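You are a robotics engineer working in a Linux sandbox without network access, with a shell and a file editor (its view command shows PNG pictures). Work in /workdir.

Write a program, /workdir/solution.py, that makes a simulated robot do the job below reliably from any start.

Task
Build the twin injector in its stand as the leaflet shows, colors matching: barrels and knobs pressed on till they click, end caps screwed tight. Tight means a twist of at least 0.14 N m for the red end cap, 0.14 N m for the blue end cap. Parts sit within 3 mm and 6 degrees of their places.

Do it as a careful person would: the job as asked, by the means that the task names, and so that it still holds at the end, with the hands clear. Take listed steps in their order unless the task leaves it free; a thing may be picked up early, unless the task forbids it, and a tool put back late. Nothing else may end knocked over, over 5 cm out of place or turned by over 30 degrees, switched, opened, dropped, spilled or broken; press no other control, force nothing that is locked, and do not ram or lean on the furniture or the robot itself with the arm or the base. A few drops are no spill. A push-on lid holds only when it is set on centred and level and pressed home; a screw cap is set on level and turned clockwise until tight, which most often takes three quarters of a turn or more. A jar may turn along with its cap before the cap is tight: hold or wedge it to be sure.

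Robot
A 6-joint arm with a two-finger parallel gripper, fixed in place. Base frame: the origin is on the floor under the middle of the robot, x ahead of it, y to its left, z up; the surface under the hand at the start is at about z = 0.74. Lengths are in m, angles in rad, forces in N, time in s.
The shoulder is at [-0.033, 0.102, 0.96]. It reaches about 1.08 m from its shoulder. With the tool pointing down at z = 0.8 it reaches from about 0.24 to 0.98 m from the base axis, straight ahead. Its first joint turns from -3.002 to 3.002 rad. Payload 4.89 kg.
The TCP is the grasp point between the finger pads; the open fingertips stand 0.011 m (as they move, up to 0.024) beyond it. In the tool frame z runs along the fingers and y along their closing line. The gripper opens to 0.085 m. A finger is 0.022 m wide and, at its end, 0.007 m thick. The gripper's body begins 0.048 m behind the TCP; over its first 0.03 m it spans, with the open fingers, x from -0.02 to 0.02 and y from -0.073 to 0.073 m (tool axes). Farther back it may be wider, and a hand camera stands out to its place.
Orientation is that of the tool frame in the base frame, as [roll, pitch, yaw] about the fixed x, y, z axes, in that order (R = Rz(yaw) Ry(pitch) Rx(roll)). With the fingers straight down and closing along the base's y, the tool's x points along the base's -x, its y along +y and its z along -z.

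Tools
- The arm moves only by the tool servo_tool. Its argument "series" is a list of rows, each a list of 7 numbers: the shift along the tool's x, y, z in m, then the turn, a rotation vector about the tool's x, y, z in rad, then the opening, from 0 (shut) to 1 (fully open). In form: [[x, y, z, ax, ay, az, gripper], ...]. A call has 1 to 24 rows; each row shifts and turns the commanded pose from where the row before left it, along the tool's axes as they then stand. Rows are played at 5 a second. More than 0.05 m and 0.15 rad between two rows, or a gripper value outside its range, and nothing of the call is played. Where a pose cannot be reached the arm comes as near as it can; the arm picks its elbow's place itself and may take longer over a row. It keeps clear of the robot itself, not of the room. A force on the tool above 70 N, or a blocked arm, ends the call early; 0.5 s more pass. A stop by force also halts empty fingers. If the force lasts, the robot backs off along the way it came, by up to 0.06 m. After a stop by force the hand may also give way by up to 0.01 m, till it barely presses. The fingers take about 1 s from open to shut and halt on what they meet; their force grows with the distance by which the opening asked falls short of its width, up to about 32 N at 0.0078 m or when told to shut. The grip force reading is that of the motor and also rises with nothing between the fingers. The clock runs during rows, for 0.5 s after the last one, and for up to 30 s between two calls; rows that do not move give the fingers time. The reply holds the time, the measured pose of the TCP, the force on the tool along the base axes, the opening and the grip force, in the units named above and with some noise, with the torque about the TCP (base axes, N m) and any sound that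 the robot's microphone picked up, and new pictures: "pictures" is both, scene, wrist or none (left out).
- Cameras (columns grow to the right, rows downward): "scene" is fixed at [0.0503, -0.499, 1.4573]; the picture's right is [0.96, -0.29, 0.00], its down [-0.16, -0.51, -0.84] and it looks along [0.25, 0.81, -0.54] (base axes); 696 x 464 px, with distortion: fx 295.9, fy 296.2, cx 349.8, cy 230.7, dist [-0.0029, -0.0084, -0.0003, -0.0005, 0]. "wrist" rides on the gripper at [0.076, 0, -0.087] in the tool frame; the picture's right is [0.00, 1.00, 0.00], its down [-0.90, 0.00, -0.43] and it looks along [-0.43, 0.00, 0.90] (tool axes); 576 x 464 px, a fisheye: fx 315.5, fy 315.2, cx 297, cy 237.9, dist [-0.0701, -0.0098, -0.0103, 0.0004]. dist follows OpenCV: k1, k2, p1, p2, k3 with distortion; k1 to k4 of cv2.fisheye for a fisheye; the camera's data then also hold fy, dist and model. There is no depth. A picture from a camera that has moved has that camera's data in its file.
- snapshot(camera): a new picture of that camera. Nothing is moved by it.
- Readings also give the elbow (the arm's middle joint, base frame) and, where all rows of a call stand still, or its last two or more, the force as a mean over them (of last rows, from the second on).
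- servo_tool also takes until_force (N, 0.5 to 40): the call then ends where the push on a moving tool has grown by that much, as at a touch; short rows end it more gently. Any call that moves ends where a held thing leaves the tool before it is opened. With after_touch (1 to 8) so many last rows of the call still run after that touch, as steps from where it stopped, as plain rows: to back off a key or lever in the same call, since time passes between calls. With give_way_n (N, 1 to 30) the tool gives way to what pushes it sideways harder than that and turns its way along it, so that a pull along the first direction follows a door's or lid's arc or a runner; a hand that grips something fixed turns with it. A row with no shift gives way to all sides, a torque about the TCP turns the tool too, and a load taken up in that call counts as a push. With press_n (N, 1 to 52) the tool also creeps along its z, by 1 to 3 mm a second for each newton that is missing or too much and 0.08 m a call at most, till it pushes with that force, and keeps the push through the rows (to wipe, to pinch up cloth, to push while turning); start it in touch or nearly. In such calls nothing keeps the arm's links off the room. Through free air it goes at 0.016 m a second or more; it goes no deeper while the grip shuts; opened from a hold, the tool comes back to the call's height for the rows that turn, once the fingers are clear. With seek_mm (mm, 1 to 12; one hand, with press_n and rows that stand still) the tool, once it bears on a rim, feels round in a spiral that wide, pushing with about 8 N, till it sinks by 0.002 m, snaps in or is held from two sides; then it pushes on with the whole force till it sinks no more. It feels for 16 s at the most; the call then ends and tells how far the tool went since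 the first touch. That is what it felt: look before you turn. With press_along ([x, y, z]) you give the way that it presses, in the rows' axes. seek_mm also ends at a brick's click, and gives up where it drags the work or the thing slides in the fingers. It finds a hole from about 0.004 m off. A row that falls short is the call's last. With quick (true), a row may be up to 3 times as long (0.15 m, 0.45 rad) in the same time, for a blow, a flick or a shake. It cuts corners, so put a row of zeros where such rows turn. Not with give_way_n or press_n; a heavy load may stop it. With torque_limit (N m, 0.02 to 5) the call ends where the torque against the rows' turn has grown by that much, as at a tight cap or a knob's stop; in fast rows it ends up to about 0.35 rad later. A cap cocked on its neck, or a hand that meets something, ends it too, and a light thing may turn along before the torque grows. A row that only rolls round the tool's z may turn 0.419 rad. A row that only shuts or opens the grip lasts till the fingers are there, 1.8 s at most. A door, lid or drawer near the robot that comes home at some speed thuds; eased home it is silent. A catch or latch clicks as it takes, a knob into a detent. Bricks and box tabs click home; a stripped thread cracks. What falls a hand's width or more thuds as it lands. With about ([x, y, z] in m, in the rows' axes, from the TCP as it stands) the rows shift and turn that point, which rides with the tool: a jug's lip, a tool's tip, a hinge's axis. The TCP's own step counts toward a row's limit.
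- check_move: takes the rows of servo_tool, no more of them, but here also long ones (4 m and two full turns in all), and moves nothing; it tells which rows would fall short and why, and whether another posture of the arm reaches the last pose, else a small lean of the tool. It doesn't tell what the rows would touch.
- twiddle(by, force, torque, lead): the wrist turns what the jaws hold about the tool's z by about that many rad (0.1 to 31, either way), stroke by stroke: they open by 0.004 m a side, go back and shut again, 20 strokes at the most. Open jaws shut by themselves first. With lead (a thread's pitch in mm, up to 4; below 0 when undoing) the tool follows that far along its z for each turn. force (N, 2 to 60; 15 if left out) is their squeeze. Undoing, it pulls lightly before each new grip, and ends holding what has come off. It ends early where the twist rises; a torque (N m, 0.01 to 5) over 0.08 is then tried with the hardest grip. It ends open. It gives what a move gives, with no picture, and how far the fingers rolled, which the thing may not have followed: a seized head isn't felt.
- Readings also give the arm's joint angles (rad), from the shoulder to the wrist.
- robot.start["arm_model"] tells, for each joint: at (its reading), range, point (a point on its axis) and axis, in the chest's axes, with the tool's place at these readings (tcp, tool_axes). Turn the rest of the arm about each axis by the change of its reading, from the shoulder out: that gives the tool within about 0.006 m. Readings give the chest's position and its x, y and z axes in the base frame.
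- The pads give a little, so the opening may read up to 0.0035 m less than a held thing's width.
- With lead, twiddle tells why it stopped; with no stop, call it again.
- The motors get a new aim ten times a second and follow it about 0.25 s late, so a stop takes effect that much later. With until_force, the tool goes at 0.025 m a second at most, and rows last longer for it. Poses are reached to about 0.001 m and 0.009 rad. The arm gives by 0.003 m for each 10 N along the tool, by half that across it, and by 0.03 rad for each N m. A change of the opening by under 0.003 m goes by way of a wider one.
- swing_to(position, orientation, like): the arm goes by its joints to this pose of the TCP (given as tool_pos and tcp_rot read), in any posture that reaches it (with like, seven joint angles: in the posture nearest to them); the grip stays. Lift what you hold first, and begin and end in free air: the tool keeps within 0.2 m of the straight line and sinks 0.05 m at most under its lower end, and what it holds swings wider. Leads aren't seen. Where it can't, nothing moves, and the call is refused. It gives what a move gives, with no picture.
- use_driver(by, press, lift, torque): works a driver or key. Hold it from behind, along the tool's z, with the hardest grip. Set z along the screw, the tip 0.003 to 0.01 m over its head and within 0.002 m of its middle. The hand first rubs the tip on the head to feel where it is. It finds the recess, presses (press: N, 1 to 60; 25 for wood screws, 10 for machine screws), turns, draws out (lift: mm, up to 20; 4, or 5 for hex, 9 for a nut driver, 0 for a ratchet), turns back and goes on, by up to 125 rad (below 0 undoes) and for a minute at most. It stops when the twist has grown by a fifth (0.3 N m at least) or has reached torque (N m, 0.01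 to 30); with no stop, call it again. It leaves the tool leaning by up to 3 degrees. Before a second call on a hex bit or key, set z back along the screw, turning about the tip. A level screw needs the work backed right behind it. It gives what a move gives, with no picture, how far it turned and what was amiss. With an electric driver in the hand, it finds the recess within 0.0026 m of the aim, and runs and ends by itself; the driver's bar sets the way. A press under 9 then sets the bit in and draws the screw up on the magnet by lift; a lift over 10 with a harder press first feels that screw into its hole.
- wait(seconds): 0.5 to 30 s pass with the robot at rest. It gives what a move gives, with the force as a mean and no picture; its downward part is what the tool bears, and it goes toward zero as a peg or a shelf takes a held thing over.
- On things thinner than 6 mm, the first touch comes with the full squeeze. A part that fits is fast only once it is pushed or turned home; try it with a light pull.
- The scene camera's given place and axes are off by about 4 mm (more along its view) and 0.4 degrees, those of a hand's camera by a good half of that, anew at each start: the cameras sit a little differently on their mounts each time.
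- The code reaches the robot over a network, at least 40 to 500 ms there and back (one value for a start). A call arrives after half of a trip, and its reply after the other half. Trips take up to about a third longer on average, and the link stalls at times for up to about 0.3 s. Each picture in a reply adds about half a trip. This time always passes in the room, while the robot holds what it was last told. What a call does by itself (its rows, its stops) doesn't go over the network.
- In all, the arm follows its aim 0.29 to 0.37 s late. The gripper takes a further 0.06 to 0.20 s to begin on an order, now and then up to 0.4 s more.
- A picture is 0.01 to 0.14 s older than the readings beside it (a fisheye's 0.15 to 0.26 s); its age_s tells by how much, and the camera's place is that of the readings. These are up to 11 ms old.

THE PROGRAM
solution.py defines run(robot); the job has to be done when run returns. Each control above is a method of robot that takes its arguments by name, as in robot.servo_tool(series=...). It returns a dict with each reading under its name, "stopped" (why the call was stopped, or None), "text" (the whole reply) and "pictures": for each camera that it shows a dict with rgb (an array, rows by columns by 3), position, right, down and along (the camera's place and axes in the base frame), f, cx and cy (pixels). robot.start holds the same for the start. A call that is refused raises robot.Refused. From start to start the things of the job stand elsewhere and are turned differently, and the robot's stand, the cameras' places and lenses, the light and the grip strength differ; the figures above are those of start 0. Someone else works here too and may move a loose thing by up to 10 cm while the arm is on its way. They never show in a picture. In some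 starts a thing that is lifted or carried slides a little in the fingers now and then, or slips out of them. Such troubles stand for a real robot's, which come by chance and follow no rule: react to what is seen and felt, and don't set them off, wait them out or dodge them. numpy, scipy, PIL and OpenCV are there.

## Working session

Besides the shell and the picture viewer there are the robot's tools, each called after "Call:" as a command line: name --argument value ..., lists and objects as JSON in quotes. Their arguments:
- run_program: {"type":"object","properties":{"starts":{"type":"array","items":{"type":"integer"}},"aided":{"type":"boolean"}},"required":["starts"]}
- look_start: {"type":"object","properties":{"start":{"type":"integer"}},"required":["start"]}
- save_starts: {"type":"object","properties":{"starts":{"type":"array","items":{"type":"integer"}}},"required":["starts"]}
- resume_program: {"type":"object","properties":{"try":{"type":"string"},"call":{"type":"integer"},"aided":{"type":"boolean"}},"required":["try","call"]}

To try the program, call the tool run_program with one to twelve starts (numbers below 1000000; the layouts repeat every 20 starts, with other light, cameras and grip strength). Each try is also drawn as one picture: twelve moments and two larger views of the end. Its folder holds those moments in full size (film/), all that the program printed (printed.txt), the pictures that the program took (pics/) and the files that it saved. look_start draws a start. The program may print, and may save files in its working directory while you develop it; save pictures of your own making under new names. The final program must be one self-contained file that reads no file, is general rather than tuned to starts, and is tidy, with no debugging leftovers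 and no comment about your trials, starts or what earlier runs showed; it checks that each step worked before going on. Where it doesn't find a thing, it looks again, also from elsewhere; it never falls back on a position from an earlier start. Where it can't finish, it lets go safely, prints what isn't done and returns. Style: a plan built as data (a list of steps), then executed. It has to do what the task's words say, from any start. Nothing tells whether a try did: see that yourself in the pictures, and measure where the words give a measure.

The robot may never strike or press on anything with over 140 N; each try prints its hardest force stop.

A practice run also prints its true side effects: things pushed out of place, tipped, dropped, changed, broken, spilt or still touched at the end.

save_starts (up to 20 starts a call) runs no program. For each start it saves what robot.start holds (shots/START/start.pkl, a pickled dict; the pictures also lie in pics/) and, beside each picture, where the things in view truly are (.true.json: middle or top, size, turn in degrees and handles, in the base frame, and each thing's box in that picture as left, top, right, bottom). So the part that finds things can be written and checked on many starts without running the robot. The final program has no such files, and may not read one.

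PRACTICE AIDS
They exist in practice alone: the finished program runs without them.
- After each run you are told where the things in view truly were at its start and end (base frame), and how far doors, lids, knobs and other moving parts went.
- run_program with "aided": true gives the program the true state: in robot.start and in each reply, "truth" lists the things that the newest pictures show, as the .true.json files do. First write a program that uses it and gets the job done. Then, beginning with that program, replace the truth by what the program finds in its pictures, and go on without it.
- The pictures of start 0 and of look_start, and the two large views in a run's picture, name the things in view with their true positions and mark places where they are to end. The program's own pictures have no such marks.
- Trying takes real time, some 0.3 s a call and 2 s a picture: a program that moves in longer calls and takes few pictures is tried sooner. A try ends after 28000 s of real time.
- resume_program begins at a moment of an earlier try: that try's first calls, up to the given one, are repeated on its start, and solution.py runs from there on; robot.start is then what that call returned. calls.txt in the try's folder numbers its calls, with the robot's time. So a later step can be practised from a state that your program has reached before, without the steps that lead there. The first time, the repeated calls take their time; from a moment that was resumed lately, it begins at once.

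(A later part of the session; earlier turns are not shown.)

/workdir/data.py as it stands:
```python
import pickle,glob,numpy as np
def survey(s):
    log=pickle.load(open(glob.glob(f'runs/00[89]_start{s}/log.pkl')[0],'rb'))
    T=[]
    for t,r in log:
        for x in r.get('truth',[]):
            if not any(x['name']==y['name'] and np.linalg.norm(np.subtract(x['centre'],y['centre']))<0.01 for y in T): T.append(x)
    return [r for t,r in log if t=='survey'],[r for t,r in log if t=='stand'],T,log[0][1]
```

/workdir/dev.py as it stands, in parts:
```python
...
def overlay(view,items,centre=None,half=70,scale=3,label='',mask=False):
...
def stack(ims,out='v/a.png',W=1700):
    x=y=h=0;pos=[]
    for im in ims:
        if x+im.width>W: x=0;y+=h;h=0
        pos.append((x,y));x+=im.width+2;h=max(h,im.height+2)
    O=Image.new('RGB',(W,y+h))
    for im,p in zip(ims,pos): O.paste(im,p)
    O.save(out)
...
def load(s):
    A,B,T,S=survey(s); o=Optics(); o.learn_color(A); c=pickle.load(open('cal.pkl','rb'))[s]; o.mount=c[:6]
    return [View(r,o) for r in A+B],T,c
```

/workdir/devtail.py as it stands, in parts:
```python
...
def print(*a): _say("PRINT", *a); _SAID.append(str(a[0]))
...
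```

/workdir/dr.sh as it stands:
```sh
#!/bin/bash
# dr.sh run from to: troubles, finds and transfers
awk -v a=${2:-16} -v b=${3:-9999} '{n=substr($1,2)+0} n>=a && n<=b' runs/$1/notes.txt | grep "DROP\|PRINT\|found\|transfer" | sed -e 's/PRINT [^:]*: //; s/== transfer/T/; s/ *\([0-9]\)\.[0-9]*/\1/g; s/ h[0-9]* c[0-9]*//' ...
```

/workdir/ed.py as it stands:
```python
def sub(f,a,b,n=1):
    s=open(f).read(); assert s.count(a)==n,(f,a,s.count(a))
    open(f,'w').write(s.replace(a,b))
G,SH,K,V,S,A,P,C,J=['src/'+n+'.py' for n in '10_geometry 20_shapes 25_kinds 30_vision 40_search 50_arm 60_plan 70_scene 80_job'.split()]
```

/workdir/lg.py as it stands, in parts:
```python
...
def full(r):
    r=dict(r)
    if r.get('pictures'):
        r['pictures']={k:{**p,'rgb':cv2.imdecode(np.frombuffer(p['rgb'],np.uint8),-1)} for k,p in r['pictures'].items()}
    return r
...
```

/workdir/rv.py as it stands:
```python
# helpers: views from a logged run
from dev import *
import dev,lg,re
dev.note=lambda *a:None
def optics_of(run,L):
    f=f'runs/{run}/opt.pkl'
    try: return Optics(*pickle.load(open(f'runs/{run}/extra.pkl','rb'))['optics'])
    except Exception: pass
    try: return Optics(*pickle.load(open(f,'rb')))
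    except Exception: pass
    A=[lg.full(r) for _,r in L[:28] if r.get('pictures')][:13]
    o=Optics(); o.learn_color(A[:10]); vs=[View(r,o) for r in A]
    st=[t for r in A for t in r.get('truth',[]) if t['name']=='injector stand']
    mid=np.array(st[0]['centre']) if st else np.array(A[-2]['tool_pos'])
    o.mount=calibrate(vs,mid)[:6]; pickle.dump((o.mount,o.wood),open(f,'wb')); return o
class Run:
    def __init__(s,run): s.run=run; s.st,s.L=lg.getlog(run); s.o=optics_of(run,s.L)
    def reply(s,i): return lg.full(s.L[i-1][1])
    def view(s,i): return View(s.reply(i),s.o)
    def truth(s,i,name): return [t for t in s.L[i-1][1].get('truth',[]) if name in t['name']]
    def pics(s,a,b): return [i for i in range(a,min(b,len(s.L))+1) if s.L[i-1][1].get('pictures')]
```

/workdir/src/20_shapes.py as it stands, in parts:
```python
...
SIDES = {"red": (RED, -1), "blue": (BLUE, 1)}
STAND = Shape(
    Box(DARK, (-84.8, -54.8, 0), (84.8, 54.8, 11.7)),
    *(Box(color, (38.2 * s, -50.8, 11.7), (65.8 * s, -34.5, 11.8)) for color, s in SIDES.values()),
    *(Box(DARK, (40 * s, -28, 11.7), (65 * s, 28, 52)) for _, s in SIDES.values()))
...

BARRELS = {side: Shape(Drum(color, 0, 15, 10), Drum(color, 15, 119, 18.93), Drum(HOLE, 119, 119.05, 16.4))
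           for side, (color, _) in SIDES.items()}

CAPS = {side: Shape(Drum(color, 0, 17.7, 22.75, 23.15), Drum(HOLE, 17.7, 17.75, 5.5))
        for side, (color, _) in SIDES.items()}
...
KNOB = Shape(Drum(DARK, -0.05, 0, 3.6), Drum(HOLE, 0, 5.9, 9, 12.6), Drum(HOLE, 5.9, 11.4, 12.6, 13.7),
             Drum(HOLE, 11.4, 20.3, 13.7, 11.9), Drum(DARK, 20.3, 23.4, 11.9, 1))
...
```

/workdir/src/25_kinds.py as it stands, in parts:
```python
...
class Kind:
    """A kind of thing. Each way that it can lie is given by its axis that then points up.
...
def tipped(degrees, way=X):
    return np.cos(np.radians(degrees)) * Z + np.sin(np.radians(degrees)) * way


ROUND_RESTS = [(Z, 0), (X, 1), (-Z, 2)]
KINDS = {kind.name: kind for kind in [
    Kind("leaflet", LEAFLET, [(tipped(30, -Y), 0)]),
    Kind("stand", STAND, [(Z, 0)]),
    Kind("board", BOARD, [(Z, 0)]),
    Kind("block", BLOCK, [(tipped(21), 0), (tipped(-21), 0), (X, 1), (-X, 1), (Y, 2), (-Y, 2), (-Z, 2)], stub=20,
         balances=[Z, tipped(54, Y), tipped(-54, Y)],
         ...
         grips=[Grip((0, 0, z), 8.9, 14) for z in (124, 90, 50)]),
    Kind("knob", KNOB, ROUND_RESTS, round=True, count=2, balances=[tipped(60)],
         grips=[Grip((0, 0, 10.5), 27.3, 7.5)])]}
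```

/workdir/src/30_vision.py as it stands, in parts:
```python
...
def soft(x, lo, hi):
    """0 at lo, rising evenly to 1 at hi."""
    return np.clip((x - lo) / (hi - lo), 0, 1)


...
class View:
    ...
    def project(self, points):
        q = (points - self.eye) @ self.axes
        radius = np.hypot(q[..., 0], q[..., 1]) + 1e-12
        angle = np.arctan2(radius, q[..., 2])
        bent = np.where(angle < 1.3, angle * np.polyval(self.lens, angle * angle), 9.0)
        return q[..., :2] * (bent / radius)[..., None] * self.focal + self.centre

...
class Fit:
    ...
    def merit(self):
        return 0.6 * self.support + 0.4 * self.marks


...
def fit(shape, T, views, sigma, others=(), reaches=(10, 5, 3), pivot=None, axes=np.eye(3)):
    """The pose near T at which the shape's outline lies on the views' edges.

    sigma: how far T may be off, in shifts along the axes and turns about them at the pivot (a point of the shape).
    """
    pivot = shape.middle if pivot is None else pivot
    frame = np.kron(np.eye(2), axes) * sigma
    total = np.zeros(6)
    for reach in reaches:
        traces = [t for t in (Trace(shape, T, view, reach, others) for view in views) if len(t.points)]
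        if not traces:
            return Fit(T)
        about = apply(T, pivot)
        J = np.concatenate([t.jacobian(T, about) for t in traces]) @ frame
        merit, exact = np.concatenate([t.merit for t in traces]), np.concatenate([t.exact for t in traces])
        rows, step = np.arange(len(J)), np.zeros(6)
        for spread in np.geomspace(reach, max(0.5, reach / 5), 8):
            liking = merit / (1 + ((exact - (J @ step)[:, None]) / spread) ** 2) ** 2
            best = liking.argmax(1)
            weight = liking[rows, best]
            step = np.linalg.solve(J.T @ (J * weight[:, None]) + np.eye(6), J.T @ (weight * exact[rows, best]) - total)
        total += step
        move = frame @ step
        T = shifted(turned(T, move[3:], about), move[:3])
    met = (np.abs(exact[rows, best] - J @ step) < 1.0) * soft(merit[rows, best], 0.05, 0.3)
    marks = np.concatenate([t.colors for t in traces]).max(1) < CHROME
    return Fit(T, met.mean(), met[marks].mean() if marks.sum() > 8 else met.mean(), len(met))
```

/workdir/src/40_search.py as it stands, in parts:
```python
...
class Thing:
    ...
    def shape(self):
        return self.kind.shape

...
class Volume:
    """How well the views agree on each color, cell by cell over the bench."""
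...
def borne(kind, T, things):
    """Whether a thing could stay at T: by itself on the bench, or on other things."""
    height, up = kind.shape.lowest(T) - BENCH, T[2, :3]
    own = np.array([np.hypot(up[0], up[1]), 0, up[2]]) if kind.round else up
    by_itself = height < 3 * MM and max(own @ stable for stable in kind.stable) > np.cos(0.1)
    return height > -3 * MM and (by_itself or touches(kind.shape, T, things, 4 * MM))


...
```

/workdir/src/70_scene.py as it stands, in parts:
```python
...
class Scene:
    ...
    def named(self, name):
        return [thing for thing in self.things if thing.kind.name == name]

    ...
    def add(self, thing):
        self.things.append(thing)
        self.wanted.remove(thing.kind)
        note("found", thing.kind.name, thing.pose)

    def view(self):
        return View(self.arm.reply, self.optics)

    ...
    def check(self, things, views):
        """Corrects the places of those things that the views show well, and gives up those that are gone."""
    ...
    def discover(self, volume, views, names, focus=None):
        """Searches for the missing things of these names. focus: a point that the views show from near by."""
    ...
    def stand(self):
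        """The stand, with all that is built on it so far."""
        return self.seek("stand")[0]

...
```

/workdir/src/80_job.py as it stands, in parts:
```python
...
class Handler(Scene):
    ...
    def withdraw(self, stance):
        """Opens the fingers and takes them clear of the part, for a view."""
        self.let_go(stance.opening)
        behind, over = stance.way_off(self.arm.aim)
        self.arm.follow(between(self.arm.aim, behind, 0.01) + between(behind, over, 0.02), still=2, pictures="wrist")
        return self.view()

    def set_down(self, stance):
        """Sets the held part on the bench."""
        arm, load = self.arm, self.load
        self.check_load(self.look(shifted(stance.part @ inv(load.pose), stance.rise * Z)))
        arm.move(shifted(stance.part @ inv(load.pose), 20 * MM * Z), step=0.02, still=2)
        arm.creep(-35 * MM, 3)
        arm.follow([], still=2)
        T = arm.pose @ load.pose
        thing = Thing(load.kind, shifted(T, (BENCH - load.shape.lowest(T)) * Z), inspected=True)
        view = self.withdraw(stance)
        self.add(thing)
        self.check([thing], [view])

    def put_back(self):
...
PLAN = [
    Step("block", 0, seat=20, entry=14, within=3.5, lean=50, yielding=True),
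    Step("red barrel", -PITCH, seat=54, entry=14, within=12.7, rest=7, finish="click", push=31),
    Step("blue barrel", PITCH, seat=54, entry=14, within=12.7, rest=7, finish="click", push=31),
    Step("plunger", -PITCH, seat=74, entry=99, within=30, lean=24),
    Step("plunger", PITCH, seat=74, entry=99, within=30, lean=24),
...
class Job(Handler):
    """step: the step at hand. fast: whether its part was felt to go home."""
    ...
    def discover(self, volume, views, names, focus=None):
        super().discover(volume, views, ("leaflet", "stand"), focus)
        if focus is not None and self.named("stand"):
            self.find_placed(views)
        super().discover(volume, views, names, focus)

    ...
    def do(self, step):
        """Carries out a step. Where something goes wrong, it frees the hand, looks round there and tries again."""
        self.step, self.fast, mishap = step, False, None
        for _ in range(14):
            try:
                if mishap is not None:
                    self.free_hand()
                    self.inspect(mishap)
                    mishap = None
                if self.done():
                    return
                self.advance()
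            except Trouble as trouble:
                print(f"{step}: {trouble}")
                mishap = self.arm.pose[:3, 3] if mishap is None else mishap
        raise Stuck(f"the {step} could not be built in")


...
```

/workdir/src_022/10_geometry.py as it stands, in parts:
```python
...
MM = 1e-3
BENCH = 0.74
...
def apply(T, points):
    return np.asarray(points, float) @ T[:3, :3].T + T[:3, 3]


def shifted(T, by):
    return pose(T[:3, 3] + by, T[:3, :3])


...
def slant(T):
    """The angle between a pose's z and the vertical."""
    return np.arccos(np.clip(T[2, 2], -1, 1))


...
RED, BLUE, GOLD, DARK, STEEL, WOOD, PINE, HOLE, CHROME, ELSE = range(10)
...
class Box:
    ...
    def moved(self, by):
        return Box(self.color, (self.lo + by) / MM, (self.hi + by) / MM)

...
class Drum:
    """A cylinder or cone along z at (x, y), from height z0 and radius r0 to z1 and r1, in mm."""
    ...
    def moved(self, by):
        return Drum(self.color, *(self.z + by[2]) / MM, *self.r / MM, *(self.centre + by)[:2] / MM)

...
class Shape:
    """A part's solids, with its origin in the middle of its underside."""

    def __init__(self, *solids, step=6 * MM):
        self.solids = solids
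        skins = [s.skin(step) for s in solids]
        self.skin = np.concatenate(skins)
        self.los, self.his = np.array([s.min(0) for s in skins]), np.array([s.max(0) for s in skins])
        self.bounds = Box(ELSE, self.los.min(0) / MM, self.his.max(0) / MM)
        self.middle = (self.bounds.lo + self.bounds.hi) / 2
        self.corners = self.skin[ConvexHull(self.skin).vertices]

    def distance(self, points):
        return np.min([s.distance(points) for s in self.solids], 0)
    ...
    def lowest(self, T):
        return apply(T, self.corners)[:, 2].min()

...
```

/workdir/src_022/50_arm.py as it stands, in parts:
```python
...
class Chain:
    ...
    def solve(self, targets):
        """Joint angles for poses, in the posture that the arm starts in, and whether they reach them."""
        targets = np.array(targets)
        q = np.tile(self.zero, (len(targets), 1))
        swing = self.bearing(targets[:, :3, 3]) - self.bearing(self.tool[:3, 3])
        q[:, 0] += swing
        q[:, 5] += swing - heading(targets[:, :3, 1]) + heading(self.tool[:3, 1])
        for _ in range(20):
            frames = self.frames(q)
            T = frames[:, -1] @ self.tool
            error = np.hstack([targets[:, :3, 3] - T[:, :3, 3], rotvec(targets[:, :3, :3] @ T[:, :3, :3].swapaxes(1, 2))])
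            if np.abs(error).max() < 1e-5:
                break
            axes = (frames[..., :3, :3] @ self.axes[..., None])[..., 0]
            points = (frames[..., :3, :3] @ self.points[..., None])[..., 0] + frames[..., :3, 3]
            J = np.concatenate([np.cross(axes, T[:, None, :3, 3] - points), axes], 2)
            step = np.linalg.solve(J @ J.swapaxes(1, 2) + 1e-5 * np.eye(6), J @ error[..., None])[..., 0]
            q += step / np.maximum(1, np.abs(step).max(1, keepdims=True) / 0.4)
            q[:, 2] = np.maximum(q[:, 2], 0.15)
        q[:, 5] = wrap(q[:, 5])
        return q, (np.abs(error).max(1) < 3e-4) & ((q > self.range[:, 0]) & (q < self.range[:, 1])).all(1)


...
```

Call:
run_program --starts '[40,41,43,45]' --aided true

```text
start 40: the program ran to its end; ended at 3008 s after 898 calls; force stops 0; side effects: none; picture: runs/025_start40/film.png
truly, at the start (base frame, m): injector stand middle [0.618, 0.187, 0.766], turned 142.0 degrees; blending block middle [0.241, 0.337, 0.765], turned -171.0 degrees; plunger middle [0.846, 0.159, 0.817], turned 102.0 degrees; plunger middle [0.908, 0.054, 0.817], turned 169.0 degrees; gold yoke middle [0.703, 0.027, 0.746], turned 141.0 degrees; red barrel middle [0.608, 0.45, 0.799], turned -167.0 degrees; red end cap middle [0.453, 0.122, 0.749], turned 127.0 degrees; push-on knob middle [0.57, 0.03, 0.752], turned 2.0 degrees; blue barrel middle [0.511, 0.294, 0.799], turned 113.0 degrees; blue end cap middle [0.735, 0.29, 0.749], turned -102.0 degrees; push-on knob middle [0.871, -0.004, 0.752], turned -118.0 degrees; barrel board middle [0.352, 0.377, 0.751], turned -50.0 degrees
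truly, at the end (base frame, m): injector stand middle [0.618, 0.187, 0.766], turned 142.0 degrees; plunger middle [0.128, 0.617, 0.817], turned -144.0 degrees; gold yoke middle [0.581, 0.098, 0.746], turned 120.0 degrees; red barrel middle [0.644, 0.385, 0.799], turned -179.0 degrees; red end cap middle [0.198, 0.582, 0.749], turned -160.0 degrees; blue barrel middle [0.511, 0.294, 0.799], turned 113.0 degrees; barrel board middle [0.352, 0.377, 0.751], turned -51.0 degrees; seal carton middle [0.474, 0.884, 0.77], turned -45.0 degrees
40 troubles, 20 drops; The end calls 863 cpu 834 grip 24.5

start 41: the program ran to its end; ended at 3742 s after 1083 calls; force stops 0; side effects: ti knob1 on the floor; ti block was dropped, not set down; ti plunger0 was dropped, not set down; ti yoke was dropped, not set down; picture: runs/025_start41/film.png
truly, at the start (base frame, m): injector stand middle [0.627, 0.111, 0.766], turned -180.0 degrees; blending block middle [0.295, 0.288, 0.765], turned -138.0 degrees; plunger middle [0.751, -0.159, 0.817], turned -161.0 degrees; plunger middle [0.618, 0.377, 0.817], turned -146.0 degrees; gold yoke middle [0.898, 0.03, 0.746], turned -9.0 degrees; red barrel middle [0.729, 0.281, 0.799], turned 27.0 degrees; red end cap middle [0.615, -0.089, 0.749], turned 170.0 degrees; push-on knob middle [0.762, -0.027, 0.752], turned 37.0 degrees; blue barrel middle [0.554, 0.443, 0.799], turned -101.0 degrees; blue end cap middle [0.781, -0.224, 0.749], turned 45.0 degrees; push-on knob middle [0.868, -0.142, 0.752], turned -174.0 degrees
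truly, at the end (base frame, m): injector stand middle [0.627, 0.111, 0.766], turned -180.0 degrees; blending block middle [0.561, 0.261, 0.799], turned -69.0 degrees; plunger middle [0.061, 0.6, 0.817], turned -11.0 degrees; plunger middle [0.618, 0.377, 0.817], turned -146.0 degrees; gold yoke middle [0.666, 0.018, 0.746], turned 0.0 degrees; red barrel middle [0.7, 0.205, 0.799], turned 42.0 degrees; red end cap middle [0.241, 0.579, 0.749], turned -130.0 degrees; push-on knob middle [1.155, 0.238, 0.754], turned 160.0 degrees; blue barrel middle [0.554, 0.443, 0.799], turned -101.0 degrees; blue end cap middle [0.483, 0.54, 0.749], turned -122.0 degrees; barrel board middle [0.385, 0.362, 0.751], turned -47.0 degrees; seal carton middle [0.509, 0.849, 0.77], turned -45.0 degrees; leaflet middle [0.819, 0.441, 0.873], turned -44.0 degrees
40 troubles, 19 drops; The end calls 1051 cpu 1103 grip 20.7

start 43: the program ran to its end; ended at 2404 s after 707 calls; force stops 0; side effects: ti yoke was dropped, not set down; ti plunger0 was dropped, not set down; ti block was dropped, not set down; picture: runs/025_start43/film.png
truly, at the start (base frame, m): injector stand middle [0.599, 0.222, 0.766], turned -130.0 degrees; blending block middle [0.431, 0.584, 0.765], turned 78.0 degrees; plunger middle [0.638, 0.062, 0.817], turned -62.0 degrees; plunger middle [0.721, -0.152, 0.817], turned -18.0 degrees; gold yoke middle [0.777, -0.042, 0.746], turned 82.0 degrees; red barrel middle [0.732, 0.084, 0.799], turned -108.0 degrees; red end cap middle [0.525, 0.046, 0.749], turned 145.0 degrees; push-on knob middle [0.887, -0.161, 0.752], turned -12.0 degrees; blue barrel middle [0.486, 0.292, 0.799], turned 46.0 degrees; blue end cap middle [0.874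, 0.087, 0.749], turned -20.0 degrees; push-on knob middle [0.849, 0.024, 0.752], turned -144.0 degrees
truly, at the end (base frame, m): injector stand middle [0.599, 0.222, 0.766], turned -130.0 degrees; blending block middle [0.12, 0.48, 0.799], turned 160.0 degrees; plunger middle [0.719, 0.213, 0.817], turned -27.0 degrees; plunger middle [0.721, -0.152, 0.817], turned -18.0 degrees; gold yoke middle [0.664, 0.149, 0.746], turned 22.0 degrees; red barrel middle [0.639, -0.018, 0.799], turned -5.0 degrees; red end cap middle [0.561, 0.323, 0.749], turned -152.0 degrees; push-on knob middle [0.688, 0.421, 0.753], turned -22.0 degrees; blue barrel middle [0.486, 0.292, 0.799], turned 46.0 degrees; blue end cap middle [0.305, 0.566, 0.749], turned -68.0 degrees; push-on knob middle [0.849, 0.024, 0.752], turned -144.0 degrees
26 troubles, 21 drops; The end calls 669 cpu 749 grip 28.4

start 45: the program ran to its end; ended at 2529 s after 756 calls; force stops 0; side effects: ti yoke was dropped, not set down; ti plunger1 was dropped, not set down; ti block was dropped, not set down; picture: runs/025_start45/film.png
truly, at the start (base frame, m): injector stand middle [0.551, 0.054, 0.766], turned 145.0 degrees; blending block middle [0.489, 0.391, 0.764], turned -27.0 degrees; plunger middle [0.761, 0.107, 0.817], turned -52.0 degrees; plunger middle [0.694, -0.218, 0.817], turned 42.0 degrees; gold yoke middle [0.827, -0.098, 0.746], turned -105.0 degrees; red barrel middle [0.631, 0.139, 0.799], turned 156.0 degrees; red end cap middle [0.728, 0.018, 0.749], turned -101.0 degrees; push-on knob middle [1.002, 0.054, 0.752], turned -96.0 degrees; blue barrel middle [0.693, 0.174, 0.799], turned 51.0 degrees; blue end cap middle [0.603, -0.125, 0.749], turned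 -137.0 degrees; push-on knob middle [0.681, 0.09, 0.752], turned -38.0 degrees
truly, at the end (base frame, m): injector stand middle [0.551, 0.054, 0.766], turned 145.0 degrees; blending block middle [0.42, 0.561, 0.799], turned 140.0 degrees; plunger middle [0.761, 0.107, 0.817], turned -52.0 degrees; plunger middle [0.64, 0.183, 0.817], turned 169.0 degrees; gold yoke middle [0.471, -0.038, 0.746], turned -151.0 degrees; red barrel middle [0.619, 0.128, 0.799], turned 123.0 degrees; red end cap middle [0.543, -0.06, 0.749], turned -88.0 degrees; push-on knob middle [1.002, 0.054, 0.752], turned -96.0 degrees; blue barrel middle [0.693, 0.174, 0.799], turned 51.0 degrees; blue end cap middle [0.406, 0.472, 0.749], turned 60.0 degrees; push-on knob middle [0.497, 0.64, 0.753], turned 98.0 degrees; barrel board middle [0.392, 0.28, 0.751], turned -48.0 degrees; leaflet middle [0.823, 0.351, 0.873], turned -47.0 degrees; seal carton middle [0.509, 0.778, 0.77], turned -45.0 degrees
28 troubles, 21 drops; The end calls 718 cpu 701 grip 38.5
```

```bash
cd /workdir && export OMP_NUM_THREADS=1 OPENBLAS_NUM_THREADS=1 && cat > disc.py <<'E'
# disc.py RUN... [-v]: what each search found, against the truth
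from rv import *
TN={'leaflet':'leaflet','stand':'injector stand','board':'barrel board','block':'blending block','red barrel':'red barrel','blue barrel':'blue barrel','red cap':'red end cap','blue cap':'blue end cap','yoke':'gold yoke','plunger':'plunger','knob':'push-on knob'}
def truths(r,d,name):
    out=[]
    for i in list(range(min(d['calls']),d['call']+1))[::-1]:
        for t in r.truth(i,TN[name]):
            if all(np.linalg.norm(np.array(t['centre'])-u['centre'])>0.012 for u in out): out.append(t)
    known=[P for n,P in d['things'] if n==name or n=='spare']
    return [t for t in out if all(np.linalg.norm(apply(P,KINDS[name].shape.middle)-t['centre'])>0.012 for P in known)]
def judge(r,d,found):
    res=[]
    for name in dict.fromkeys(d['wanted']):
        if name not in TN: continue
        ts=truths(r,d,name); fs=[P for n,P in found if n==name]; sh=KINDS[name].shape
        for P in fs:
            m=apply(P,sh.middle); t=min(ts,key=lambda t:np.linalg.norm(m-t['centre']),default=None); sl=np.degrees(slant(P))
            e=np.linalg.norm(m-t['centre'])*1e3 if t else 999; dt=min(abs(sl-t['tilt']),abs(180-sl-t['tilt']) if name=='yoke' else 999) if t else 0
            ok=(e<4 or name in('stand','leaflet') and e<30) and dt<6
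            res.append(('ok' if ok else 'FALSE' if e>30 else 'WRONG',name,f"{np.round(m*1e3)} t{sl:.0f}"+('' if not t else f" e{e:.0f} true {np.round(np.array(t['centre'])*1e3)} t{t['tilt']}")))
        if not fs:
            ts=[t for t in ts if t['centre'][2]>0.7 and (d['where'][1]>0.5 or np.linalg.norm(np.array(t['centre'])[:2]-d['where'][0][:2])<0.2)]
            if ts: res.append(('MISS',name,f"{np.round(np.array(ts[0]['centre'])*1e3)} t{ts[0]['tilt']}"))
    return res
def events(run): return [d for d in pickle.load(open(f'runs/{run}/extra.pkl','rb'))['disc'][2:]]
if __name__=='__main__':
  for run in [a for a in sys.argv[1:] if a[0]!='-']:
    r=Run(run); n=0
    for d in events(run):
        for x in judge(r,d,d['found']):
            n+=x[0]=='ok'
            if x[0]!='ok' or '-v' in sys.argv: print(run[-2:],d['call'],'S' if d['where'][1]>0.5 else 'i',*x)
    print(run,n,'ok')
E
python3 disc.py 025_start40 025_start41 025_start43 025_start45; grep -h PRINT runs/025_*/notes.txt | sed 's/.*PRINT [^:]*: //' | sort | uniq -c | sort -rn
```

```text
025_start40 48 ok
41 33 i FALSE red cap [783. 299. 749.] t0 e261 true [613. 101. 761.] t180
41 37 i WRONG red cap [616. 105. 766.] t86 e7 true [613. 101. 761.] t180
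41 549 S WRONG knob [1157.  239.  752.] t0 e3 true [1155.  238.  754.] t106
41 553 i WRONG knob [1157.  239.  752.] t0 e3 true [1155.  238.  754.] t106
41 563 i WRONG knob [1156.  239.  754.] t90 e1 true [1155.  238.  754.] t106
41 573 i WRONG knob [1157.  239.  752.] t180 e3 true [1155.  238.  754.] t106
41 583 i WRONG knob [1157.  239.  752.] t0 e3 true [1155.  238.  754.] t106
41 593 i WRONG knob [1156.  239.  754.] t90 e1 true [1155.  238.  754.] t106
41 603 i WRONG knob [1156.  238.  754.] t90 e1 true [1155.  238.  754.] t106
41 613 i WRONG knob [1157.  239.  752.] t0 e3 true [1155.  238.  754.] t106
41 623 i WRONG knob [1156.  239.  754.] t90 e1 true [1155.  238.  754.] t106
41 633 i WRONG knob [1156.  238.  754.] t90 e1 true [1155.  238.  754.] t106
41 643 i WRONG knob [1156.  239.  752.] t0 e3 true [1155.  238.  754.] t106
41 653 i WRONG knob [1156.  239.  754.] t90 e1 true [1155.  238.  754.] t106
41 663 i WRONG knob [1156.  239.  754.] t90 e2 true [1155.  238.  754.] t106
41 673 i WRONG knob [1156.  239.  752.] t0 e3 true [1155.  238.  754.] t106
41 683 i WRONG knob [1156.  239.  754.] t90 e1 true [1155.  238.  754.] t106
41 793 S WRONG red barrel [693. -85. 759.] t90 e15 true [706. -90. 759.] t90
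41 796 i WRONG red barrel [692. -85. 759.] t90 e15 true [706. -90. 759.] t90
41 968 i WRONG blue cap [620. 176. 757.] t157 e1 true [620. 176. 758.] t23
41 988 i WRONG blue cap [620. 177. 757.] t155 e1 true [619. 177. 757.] t23
025_start41 33 ok
43 250 i WRONG knob [332. 658. 752.] t0 e3 true [333. 657. 754.] t82
43 253 i WRONG knob [332. 658. 752.] t0 e2 true [333. 657. 754.] t82
43 357 i FALSE block [599. 223. 803.] t0 e427 true [279. 502. 764.] t180
43 377 S FALSE block [  1. 675. 764.] t180 e327 true [279. 502. 764.] t180
43 578 i WRONG red barrel [606. 353. 758.] t89 e14 true [619. 346. 759.] t90
43 634 i WRONG red barrel [624. 397. 759.] t90 e15 true [638. 391. 759.] t90
43 634 i WRONG knob [688. 421. 754.] t60 e1 true [688. 421. 753.] t104
025_start43 29 ok
45 335 i WRONG knob [348. 635. 752.] t0 e2 true [349. 635. 754.] t81
45 339 i WRONG knob [348. 635. 754.] t60 e1 true [349. 635. 754.] t81
45 355 i WRONG knob [497. 640. 752.] t0 e1 true [497. 640. 753.] t58
45 400 i MISS yoke [550.  54. 786.] t0
45 410 S MISS yoke [550.  54. 786.] t0
45 413 i MISS yoke [550.  54. 786.] t0
45 423 S MISS yoke [550.  54. 786.] t0
45 427 i MISS yoke [550.  54. 786.] t0
45 473 i FALSE plunger [627. -69. 817.] t0 e81 true [ 607. -129.  766.] t81
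025_start45 33 ok
     95 the part has left the fingers
     14 the knob is not in reach
     13 the block is not as it was seen
      4 ###### yoke
      4 ###### red cap
      4 ###### red barrel
      4 ###### plunger
      4 ###### knob
      4 ###### blue cap
      4 ###### block
      2 the fingers did not get round the blue cap
      2 the fingers did not get round the block
      1 the red cap is not in reach
      1 the red cap is not as it was seen
      1 the red barrel is not as it was seen
      1 the plunger is not in reach
      1 the knob is not as it was seen
      1 the fingers did not get round the plunger
      1 the blue cap is not as it was seen
      1 something near the red barrel is not as it was seen
      1 [863] PRINT The end
      1 [718] PRINT The end
      1 [669] PRINT The end
      1 [1051] PRINT The end
      1 STUCK knob budget
      1 STUCK block budget
```

```bash
cd /workdir && export OMP_NUM_THREADS=1 OPENBLAS_NUM_THREADS=1 && rm -f v/*.png && cat > dcrop.py <<'E'
# dcrop.py RUN:call:name:mm ... crops of the last three views of a search, with what it found
from disc import *
ims=[]
for a in sys.argv[1:]:
    run,c,name,mm=a.split(':'); r=Run(run); d=[d for d in events(run) if d['call']==int(c)][0]; t=truths(r,d,name)[0]; p=np.array(t['centre'])
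    vs=sorted([(i,r.view(i)) for i in d['calls']],key=lambda v:np.linalg.norm(v[1].project(p)-[297,200]))[:3]
    for i,v in vs:
        dist=np.linalg.norm(p-v.eye); half=int(float(mm)*1e-3/dist*315); v.rgb=(255*(v.rgb/255.*1.2).clip(0,1)**0.8).astype(np.uint8)
        ims.append(overlay(v,[(KINDS[name].shape,P) for n,P in d['found'] if n==name],v.project(p),half,139/half,f"{run[-2:]}:{i} t{t['tilt']} d{dist*100:.0f}"))
stack(ims)
E
python3 dcrop.py "025_start41:37:red cap:60" "025_start41:796:red barrel:90" "025_start41:968:blue cap:50" 025_start43:253:knob:25 025_start43:357:block:90 "025_start43:578:red barrel:90" 025_start45:339:knob:25 025_start45:400:yoke:90 025_start45:473:plunger:100 025_start45:355:knob:25
```

```text
(no output)
```

View /workdir/v/a.png

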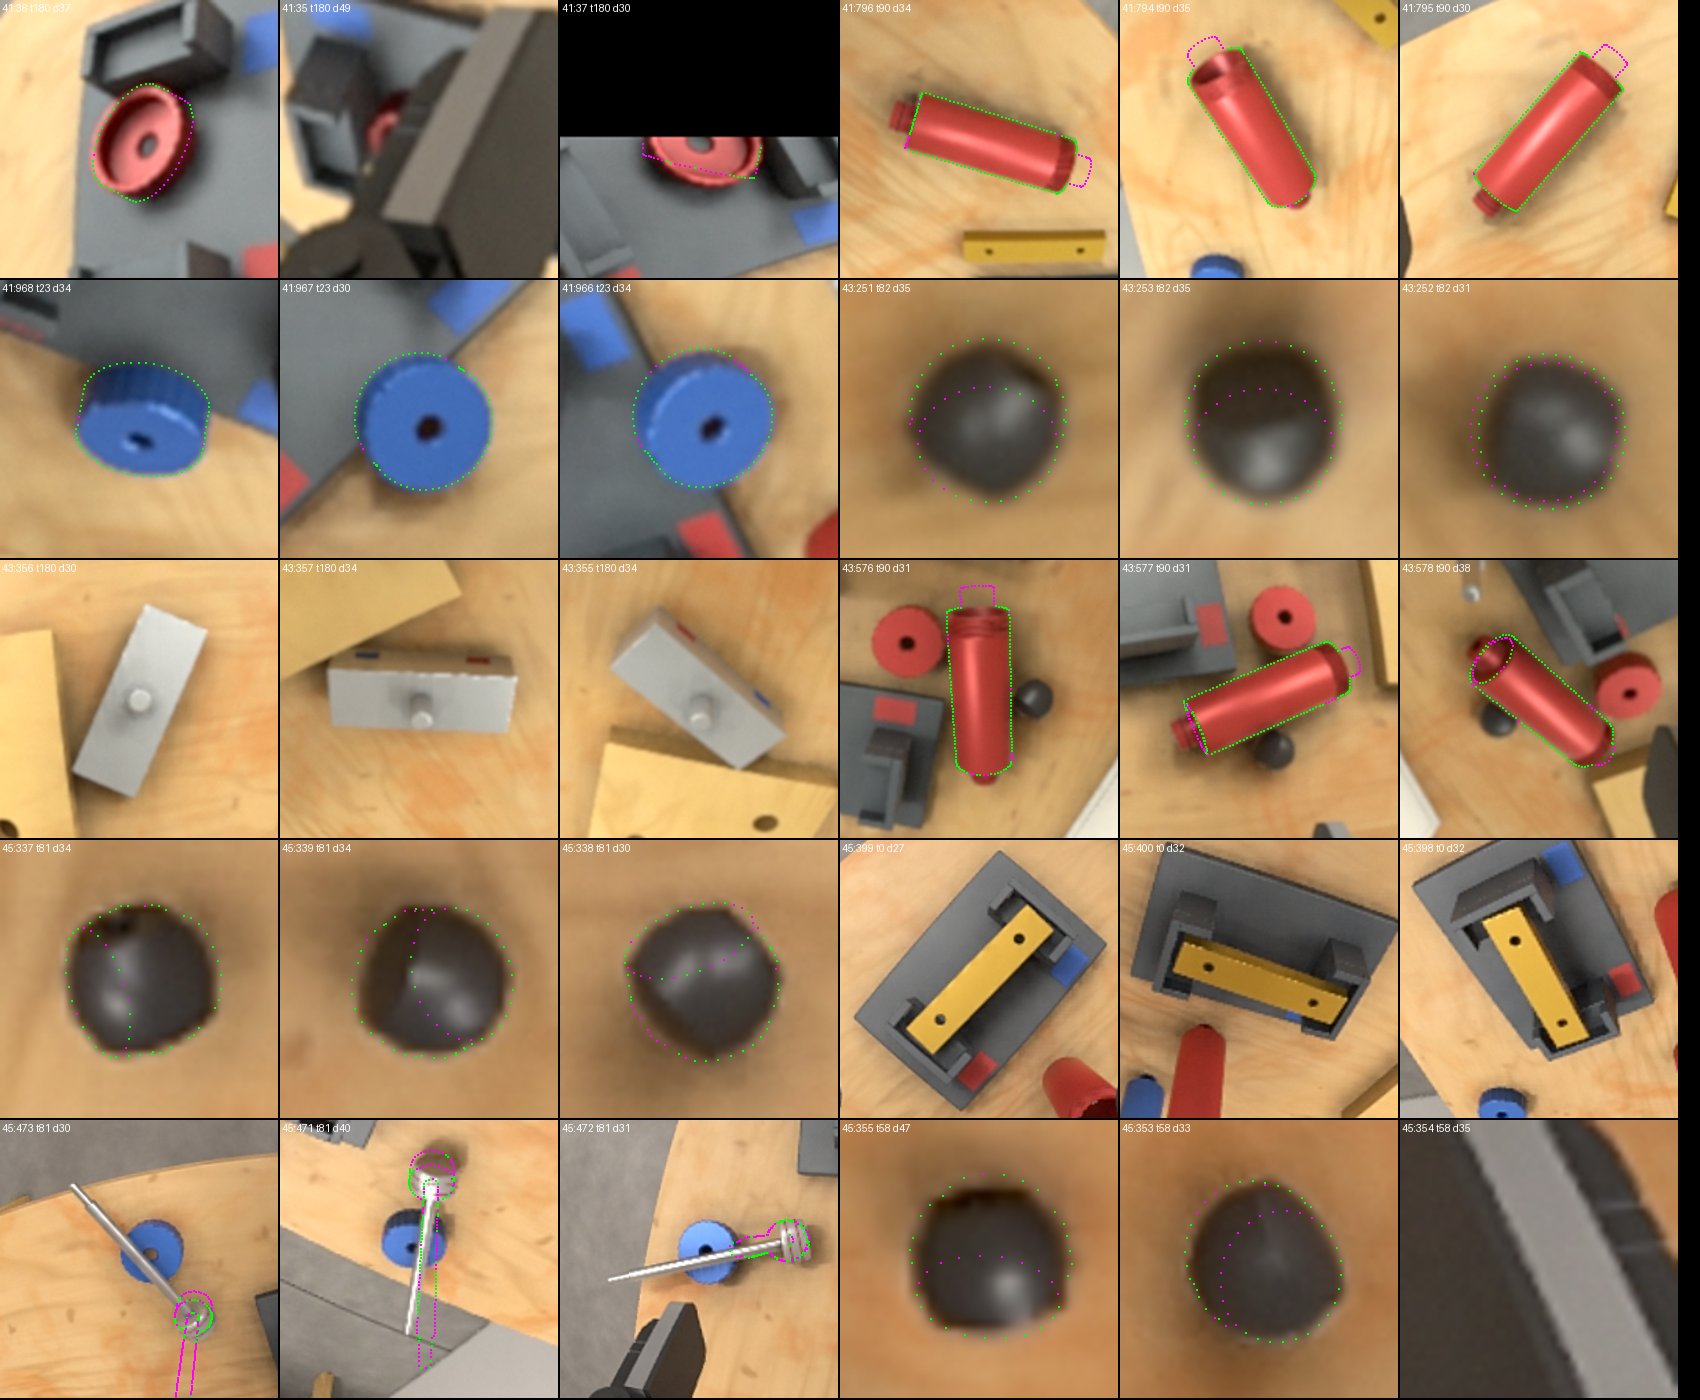

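```bash
cd /workdir && export OMP_NUM_THREADS=1 OPENBLAS_NUM_THREADS=1 && cat > replay.py <<'E'
# replay.py RUN[:call,call] ... [-v]: the searches of a run with the present code
from disc import *
import dev
class R0:
    def __init__(s,st): s.start=st
def stand_kind(n):
    solids=list(STAND.solids)
    for st in PLAN:
        if len(solids)>=n: break
        solids+=[s.moved(np.array([st.x,0,st.seat])*MM) for s in KINDS[st.part].shape.solids]
    return Kind('stand',Shape(*solids),KINDS['stand'].rests) if n>len(STAND.solids) else KINDS['stand']
def redo(r,d,verbose=False):
    j=Job(R0(lg.full(r.st))); j.step=PLAN[d['step']]; j.last_seen=d['last']; j.wanted=[KINDS[n] for n in d['wanted'] if n in KINDS]
    spare={n:Kind('spare',KINDS[n].shape,KINDS[n].rests) for n in('plunger','knob')}
    alltruth=[t for i in range(1,14) for t in r.truth(i,'plunger')]
    for n,P in d['things']:
        k=stand_kind(d['built']) if n=='stand' else KINDS[n] if n!='spare' else spare['plunger' if any(np.linalg.norm(P[:2,3]-t['centre'][:2])<0.01 for t in alltruth) else 'knob']
        j.things.append(Thing(k,P))
    vs=[r.view(i) for i in d['calls']]; N=[]; dev.note=lambda *a:N.append(a); before=list(j.things)
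    c,rad=d['where']
    if j.wanted: j.discover(Volume(vs,c,rad),vs,KINDS,c if rad<0.5 else None)
    if verbose:
        for a in [a for a in N if a[0]=='built']: print('    built',a[1],f's{a[2].support:.2f} m{a[2].marks:.2f} n{a[2].count}')
        C=[a for a in N if isinstance(a[0],Kind)]; print('    tried',len(C))
        for k,s,f in sorted(C,key=lambda n:-0.5*n[1]-n[2].merit)[:5]: print(f'    {k.name} {s:.2f} s{f.support:.2f} m{f.marks:.2f} n{f.count}',np.round(apply(f.pose,k.shape.middle)*1e3),round(np.degrees(slant(f.pose))),'' if borne(k,f.pose,before) else 'unborne')
    return [(t.kind.name,t.pose) for t in j.things if t not in before]
if __name__=='__main__':
  for a in [a for a in sys.argv[1:] if a[0]!='-']:
    run,*cs=a.split(':'); r=Run(run); n=0; t0=time.time()
    for d in events(run):
        if cs and str(d['call']) not in cs[0].split(',') or not cs and (run[-2:]=='41' and 563<d['call']<690 or d['where'][1]>0.5 and '-S' not in sys.argv): continue
        for x in judge(r,d,redo(r,d,'-v' in sys.argv)):
            n+=x[0]=='ok'
            if x[0]!='ok' or cs: print(run[-2:],d['call'],'S' if d['where'][1]>0.5 else 'i',*x,flush=True)
    if not cs: print(run,n,'ok',f'{time.time()-t0:.0f}s')
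E
python3 replay.py 025_start43:357,578 025_start45:400,473 -v > /tmp/a.txt 2>&1 & python3 replay.py 025_start41:33,796,968 -v; wait; cat /tmp/a.txt; ./dr.sh 025_start43 350 470 120 | head -30;  ./dr.sh 025_start45 395 500 120 | head -20
```

```text
    built red cap s0.01 m0.00 n385
    tried 22
    red cap 0.67 s1.00 m1.00 n2 [783. 299. 749.] 0 
    red cap 0.56 s1.00 m1.00 n3 [809. 305. 749.] 0 
    red cap 0.52 s1.00 m1.00 n6 [792. 302. 763.] 90 
    red cap 0.47 s1.00 m1.00 n4 [786. 300. 758.] 25 unborne
    red cap 0.45 s0.89 m0.89 n9 [784. 299. 764.] 55 unborne
41 33 i FALSE red cap [783. 299. 749.] t0 e261 true [613. 101. 761.] t180
    built red barrel s0.00 m0.00 n441
    tried 10
    red barrel 0.70 s0.80 m0.81 n430 [692. -85. 759.] 90 
    red barrel 0.50 s0.80 m0.76 n430 [692. -85. 759.] 90 
    red barrel 0.70 s0.90 m0.30 n441 [706. -90. 759.] 90 
    red barrel 0.48 s0.32 m0.03 n446 [ 752. -106.  759.] 90 
    red barrel 0.45 s0.33 m0.02 n476 [656. -71. 759.] 90 
41 796 i WRONG red barrel [692. -85. 759.] t90 e15 true [706. -90. 759.] t90
    built blue cap s0.00 m0.00 n329
    tried 34
    blue cap 0.71 s0.93 m0.93 n205 [620. 176. 757.] 157 
    blue cap 0.73 s0.91 m0.91 n210 [620. 176. 757.] 156 
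    blue cap 0.61 s0.93 m0.88 n239 [620. 176. 757.] 24 
    blue cap 0.67 s0.84 m0.84 n216 [620. 177. 758.] 154 
    blue cap 0.57 s0.86 m0.90 n237 [620. 176. 756.] 21 
41 968 i WRONG blue cap [620. 176. 757.] t157 e1 true [620. 176. 758.] t23
    built block s0.62 m0.62 n41
    tried 0
43 357 i FALSE block [599. 223. 803.] t0 e427 true [279. 502. 764.] t180
    built red barrel s0.01 m0.00 n438
    tried 26
    red barrel 0.71 s0.71 m0.56 n491 [606. 353. 758.] 89 
    red barrel 0.62 s0.85 m0.44 n451 [620. 346. 758.] 90 
    red barrel 0.55 s0.82 m0.44 n449 [620. 346. 759.] 90 
    red barrel 0.57 s0.69 m0.58 n497 [606. 353. 759.] 90 
    red barrel 0.46 s0.84 m0.44 n449 [620. 346. 758.] 90 
43 578 i WRONG red barrel [606. 353. 758.] t89 e14 true [619. 346. 759.] t90
    built yoke s0.00 m0.00 n417
    tried 18
    yoke 0.36 s0.11 m0.11 n278 [522.  81. 807.] 90 
    yoke 0.32 s0.11 m0.13 n282 [525.  76. 807.] 90 
    yoke 0.33 s0.07 m0.15 n297 [538.  67. 807.] 90 
    yoke 0.34 s0.07 m0.15 n317 [554.  53. 807.] 90 
    yoke 0.24 s0.20 m0.06 n351 [559.  56. 777.] 37 
45 400 i MISS yoke [550.  54. 786.] t0
    built plunger s0.13 m0.13 n711
    tried 30
    plunger 0.59 s0.50 m0.50 n373 [741.  89. 816.] 25 
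    plunger 0.72 s0.43 m0.43 n667 [627. -69. 817.] 0 
    plunger 0.62 s0.40 m0.40 n379 [738. 122. 816.] 25 
    plunger 0.46 s0.44 m0.44 n483 [ 600. -148.  775.] 103 
    plunger 0.45 s0.41 m0.41 n474 [ 604. -142.  765.] 82 
45 473 i FALSE plunger [627. -69. 817.] t0 e81 true [ 607. -129.  766.] t81
[353] found block [278 502 788] t180 y14
[357] found block [599 222 778] t0 y-130
[357] T block final (0, 0, 34) from [599 222 819] t180 y-130 to [599 222 819] t180 y-130 59 59
[359] the block is not as it was seen
[377] found block [1 674 788] t180 y130
[393] found block [279  501 788] t180 y14
[393] T block BENCH (0, 0, 34) from [266 498 767] t135 y14 to [218 577 811] t135 y-120 59 59
[411] found block [208 560 798] t89 y40
[411] T block final (0, 0, 34) from [227  593 803] t135 y-120 to [602 226 798] t135 y49 59 59
[419] DROP at [227 594  907]
[420] the part has left the fingers
[427] found block [113 603  761] t90 y-25
[431] found block [113 602 761] t90 y-25
[431] T block BENCH (-36, 0, 34) from [ 89 652 769] t135 y154 to [113 490 841] t135 y-110 44 44
[449] found block [142 471 798] t90 y-24
[449] T block final (0, 0, 34) from [106 485 803] t134 y-19 to [602 226 798] t135 y49 59 59
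[449] ###### blue cap
[449] T blue cap final (0, 0, 11) from [873  87 767] t180 y-150 to [576 195 928] t180 y-170 62 62
[458] DROP at [ 538  103 1021]
[459] the part has left the fingers
[466] found blue cap [538 104  740 ] t0 y0
[466] T blue cap final (0, 0, 11) from [538 104  767] t180 y-139 to [576 195 928] t180 y-170 62 62
[437] found yoke [549  54 778] t4 y142
[441] found yoke [550   54 778] t4 y142
[441] T yoke final (0, 0, 8) from [548  52 806] t175 y142 to [550  54 977] t180 y145 40 40
[449] DROP at [5447 935]
[450] the part has left the fingers
[457] found yoke [470 -37 740] t0 y-151
[457] T yoke final (0, 0, 8) from [470 -37 768] t180 y-151 to [550  54 977] t180 y145 40 40
[457] ###### plunger
[457] T plunger final (0, 0, 124) from [ 693 -217  875] t180 y150 to [580  33 949] t180 y165 25 25
[465] DROP at [ 643  -29 1073]
[466] the part has left the fingers
[473] found plunger [627 -69 740 ] t0 y-0
[473] T plunger final (0, 0, 124) from [627 -69 875] t180 y160 to [580  33 949] t180 y165 25 25
[475] T plunger final (0, 0, 124) from [632 -68 875] t180 y160 to [580  33 949] t180 y165 25 25
[484] the fingers did not get round the plunger
[491] found plunger [632 -56 754] t82 y70
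[491] T plunger BENCH (0, 0, 124) from [ 588 -180   779] t135 y70 to [216 574 872] t142 y-120 25 25
```

```bash
cd /workdir && python3 - <<'E'
import re,glob,collections,numpy as np
D=collections.defaultdict(list)
for f in glob.glob('runs/02[235]_*/notes.txt'):
    for m in re.finditer(r'\[(\d+)\] built (?:red |blue )?(\w+) s([\d.]+) m([\d.]+) n(\d+)',open(f).read()):
        D[m[2]].append((float(m[3]),float(m[4]),int(m[5]),f[5:16],m[1]))
for k,v in D.items():
    hi=[x for x in v if x[0]>0.4]; lo=sorted([x for x in v if x[0]<=0.4])[::-1]
    print(k,len(hi),'support',np.percentile([x[0] for x in hi],[0,10,50]).round(2),'marks',np.percentile([x[1] for x in hi],[0,10,50]).round(2),'count',np.percentile([x[2] for x in hi],[0,10,50]))
    print('   lowest',sorted(hi)[:4]); print('   fewest',sorted(hi,key=lambda x:x[2])[:3]); print('   below',lo[:3])
E
```

```text
block 23 support [0.62 0.89 0.92] marks [0.62 0.84 0.89] count [ 41.  393.6 522. ]
   lowest [(0.62, 0.62, 41, '025_start43', '357'), (0.89, 0.84, 545, '023_start29', '36'), (0.89, 0.86, 530, '022_start11', '33'), (0.91, 0.84, 533, '022_start12', '36')]
   fewest [(0.62, 0.62, 41, '025_start43', '357'), (1.0, 1.0, 354, '023_start21', '83'), (0.97, 1.0, 363, '022_start4/', '54')]
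   below [(0.29, 0.29, 53, '025_start43', '334'), (0.22, 0.0, 95, '025_start43', '293'), (0.2, 0.2, 35, '025_start43', '353')]
barrel 47 support [0.42 0.68 0.81] marks [0.44 0.56 0.73] count [ 14. 188. 193.]
   lowest [(0.42, 0.51, 200, '023_start37', '200'), (0.44, 0.44, 60, '022_start19', '50'), (0.57, 0.57, 14, '023_start37', '177'), (0.64, 0.52, 189, '022_start7/', '83')]
   fewest [(0.57, 0.57, 14, '023_start37', '177'), (0.44, 0.44, 60, '022_start19', '50'), (0.91, 0.89, 188, '023_start20', '82')]
   below [(0.28, 0.28, 50, '022_start15', '60'), (0.14, 0.0, 51, '022_start7/', '43'), (0.1, 0.01, 520, '023_start37', '114')]
plunger 45 support [0.51 0.79 0.87] marks [0.51 0.79 0.87] count [ 3. 53. 55.]
   lowest [(0.51, 0.51, 61, '022_start19', '143'), (0.69, 0.69, 54, '023_start25', '150'), (0.73, 0.73, 56, '022_start18', '109'), (0.79, 0.79, 53, '022_start19', '163')]
   fewest [(1.0, 1.0, 3, '025_start40', '847'), (0.93, 0.93, 4, '025_start40', '810'), (0.81, 0.81, 53, '022_start7/', '149')]
   below [(0.29, 0.29, 9, '023_start37', '362'), (0.23, 0.23, 488, '025_start40', '712'), (0.22, 0.22, 149, '023_start22', '145')]
cap 44 support [0.63 0.72 0.81] marks [0.6  0.69 0.8 ] count [106. 107. 109.]
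   lowest [(0.63, 0.79, 136, '023_start29', '376'), (0.68, 0.6, 348, '023_start31', '227'), (0.69, 0.61, 343, '023_start29', '317'), (0.72, 0.67, 110, '022_start16', '287')]
   fewest [(0.76, 0.79, 106, '022_start12', '220'), (0.84, 0.79, 106, '022_start7/', '216'), (0.8, 0.86, 106, '022_start7/', '276')]
   below [(0.32, 0.32, 14, '023_start21', '225'), (0.1, 0.47, 258, '023_start28', '165'), (0.1, 0.39, 180, '022_start18', '139')]
yoke 21 support [0.91 0.95 0.98] marks [0.9  0.92 0.96] count [222. 225. 231.]
   lowest [(0.91, 0.97, 230, '022_start15', '286'), (0.94, 0.96, 228, '023_start26', '351'), (0.95, 0.93, 231, '022_start6/', '301'), (0.96, 0.9, 237, '022_start12', '303')]
   fewest [(0.98, 0.93, 222, '022_start7/', '297'), (0.98, 1.0, 225, '022_start18', '296'), (0.99, 1.0, 225, '023_start31', '316')]
   below [(0.01, 0.0, 467, '025_start41', '294'), (0.01, 0.0, 467, '023_start23', '361'), (0.01, 0.0, 466, '025_start45', '413')]
knob 39 support [0.51 0.59 0.69] marks [0.51 0.59 0.69] count [194. 198. 202.]
   lowest [(0.51, 0.51, 210, '022_start12', '324'), (0.53, 0.53, 204, '022_start11', '289'), (0.57, 0.57, 202, '023_start20', '335'), (0.58, 0.58, 202, '022_start6/', '339')]
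   fewest [(0.72, 0.72, 194, '022_start10', '315'), (0.74, 0.74, 196, '023_start31', '355'), (0.63, 0.63, 198, '022_start7/', '336')]
   below [(0.22, 0.14, 163, '025_start40', '517'), (0.11, 0.11, 365, '022_start2/', '342'), (0.11, 0.08, 266, '025_start45', '303')]
```

```bash
cd /workdir && export OMP_NUM_THREADS=1 OPENBLAS_NUM_THREADS=1 && python3 - <<'E'
from ed import *
sub(V,'return 0.6 * self.support + 0.4 * self.marks','return (0.6 * self.support + 0.4 * self.marks) * soft(self.count, 10, 50)')
sub(V,'''    marks = np.concatenate([t.colors for t in traces]).max(1) < CHROME
''','''    marks = shape.marked & (np.concatenate([t.colors for t in traces]).max(1) < CHROME)
''')
sub(G,'''    """A part's solids, with its origin in the middle of its underside."""

    def __init__(self, *solids, step=6 * MM):
        self.solids = solids
''','''    """A part's solids, with its origin in the middle of its underside. marked: whether its inner edges show well."""

    def __init__(self, *solids, step=6 * MM, marked=True):
        self.solids, self.marked = solids, marked
''')
sub(SH,'''BARRELS = {side: Shape(Drum(color, 0, 15, 10), Drum(color, 15, 119, 18.93), Drum(HOLE, 119, 119.05, 16.4))
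           for side, (color, _) in SIDES.items()}''','''BARRELS = {side: Shape(Drum(color, 0, 15, 10), Drum(color, 15, 119, 18.93), Drum(HOLE, 119, 119.05, 16.4), marked=False)
           for side, (color, _) in SIDES.items()}''')
sub(SH,'Shape(Drum(color, 0, 17.7, 22.75, 23.15),','Shape(Drum(HOLE, -0.05, 0, 19.5), Drum(color, 0, 17.7, 22.75, 23.15),')
sub(K,'''Kind("knob", KNOB, ROUND_RESTS, round=True, count=2, balances=[tipped(60)],''','''Kind("knob", KNOB, [(Z, 0), (tipped(81), 1), (tipped(104), 1), (-Z, 2)], round=True, count=2, balances=[tipped(59)],''')
sub(J,'''        thing = Thing(load.kind, shifted(T, (BENCH - load.shape.lowest(T)) * Z), inspected=True)
        view = self.withdraw(stance)
        self.add(thing)
        self.check([thing], [view])
''','''        self.withdraw(stance)
        self.add(Thing(load.kind, shifted(T, (BENCH - load.shape.lowest(T)) * Z)))
''')
sub(J,'''        if focus is not None and self.named("stand"):
''','''        if focus is not None and any(np.linalg.norm(stand.middle - focus) < 0.2 for stand in self.named("stand")):
''')
sub(J,'for _ in range(14):','for _ in range(20):')
E
python3 replay.py 025_start43 025_start45 > /tmp/a.txt 2>&1 & python3 replay.py 025_start41 025_start40; wait; cat /tmp/a.txt
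```

```text
41 37 i WRONG red cap [614. 102. 761.] t0 e1 true [613. 101. 761.] t180
Still running in the background as job /tmp/bash_jobs.1000/6c8bff4c1c72 (pid 7796).
```

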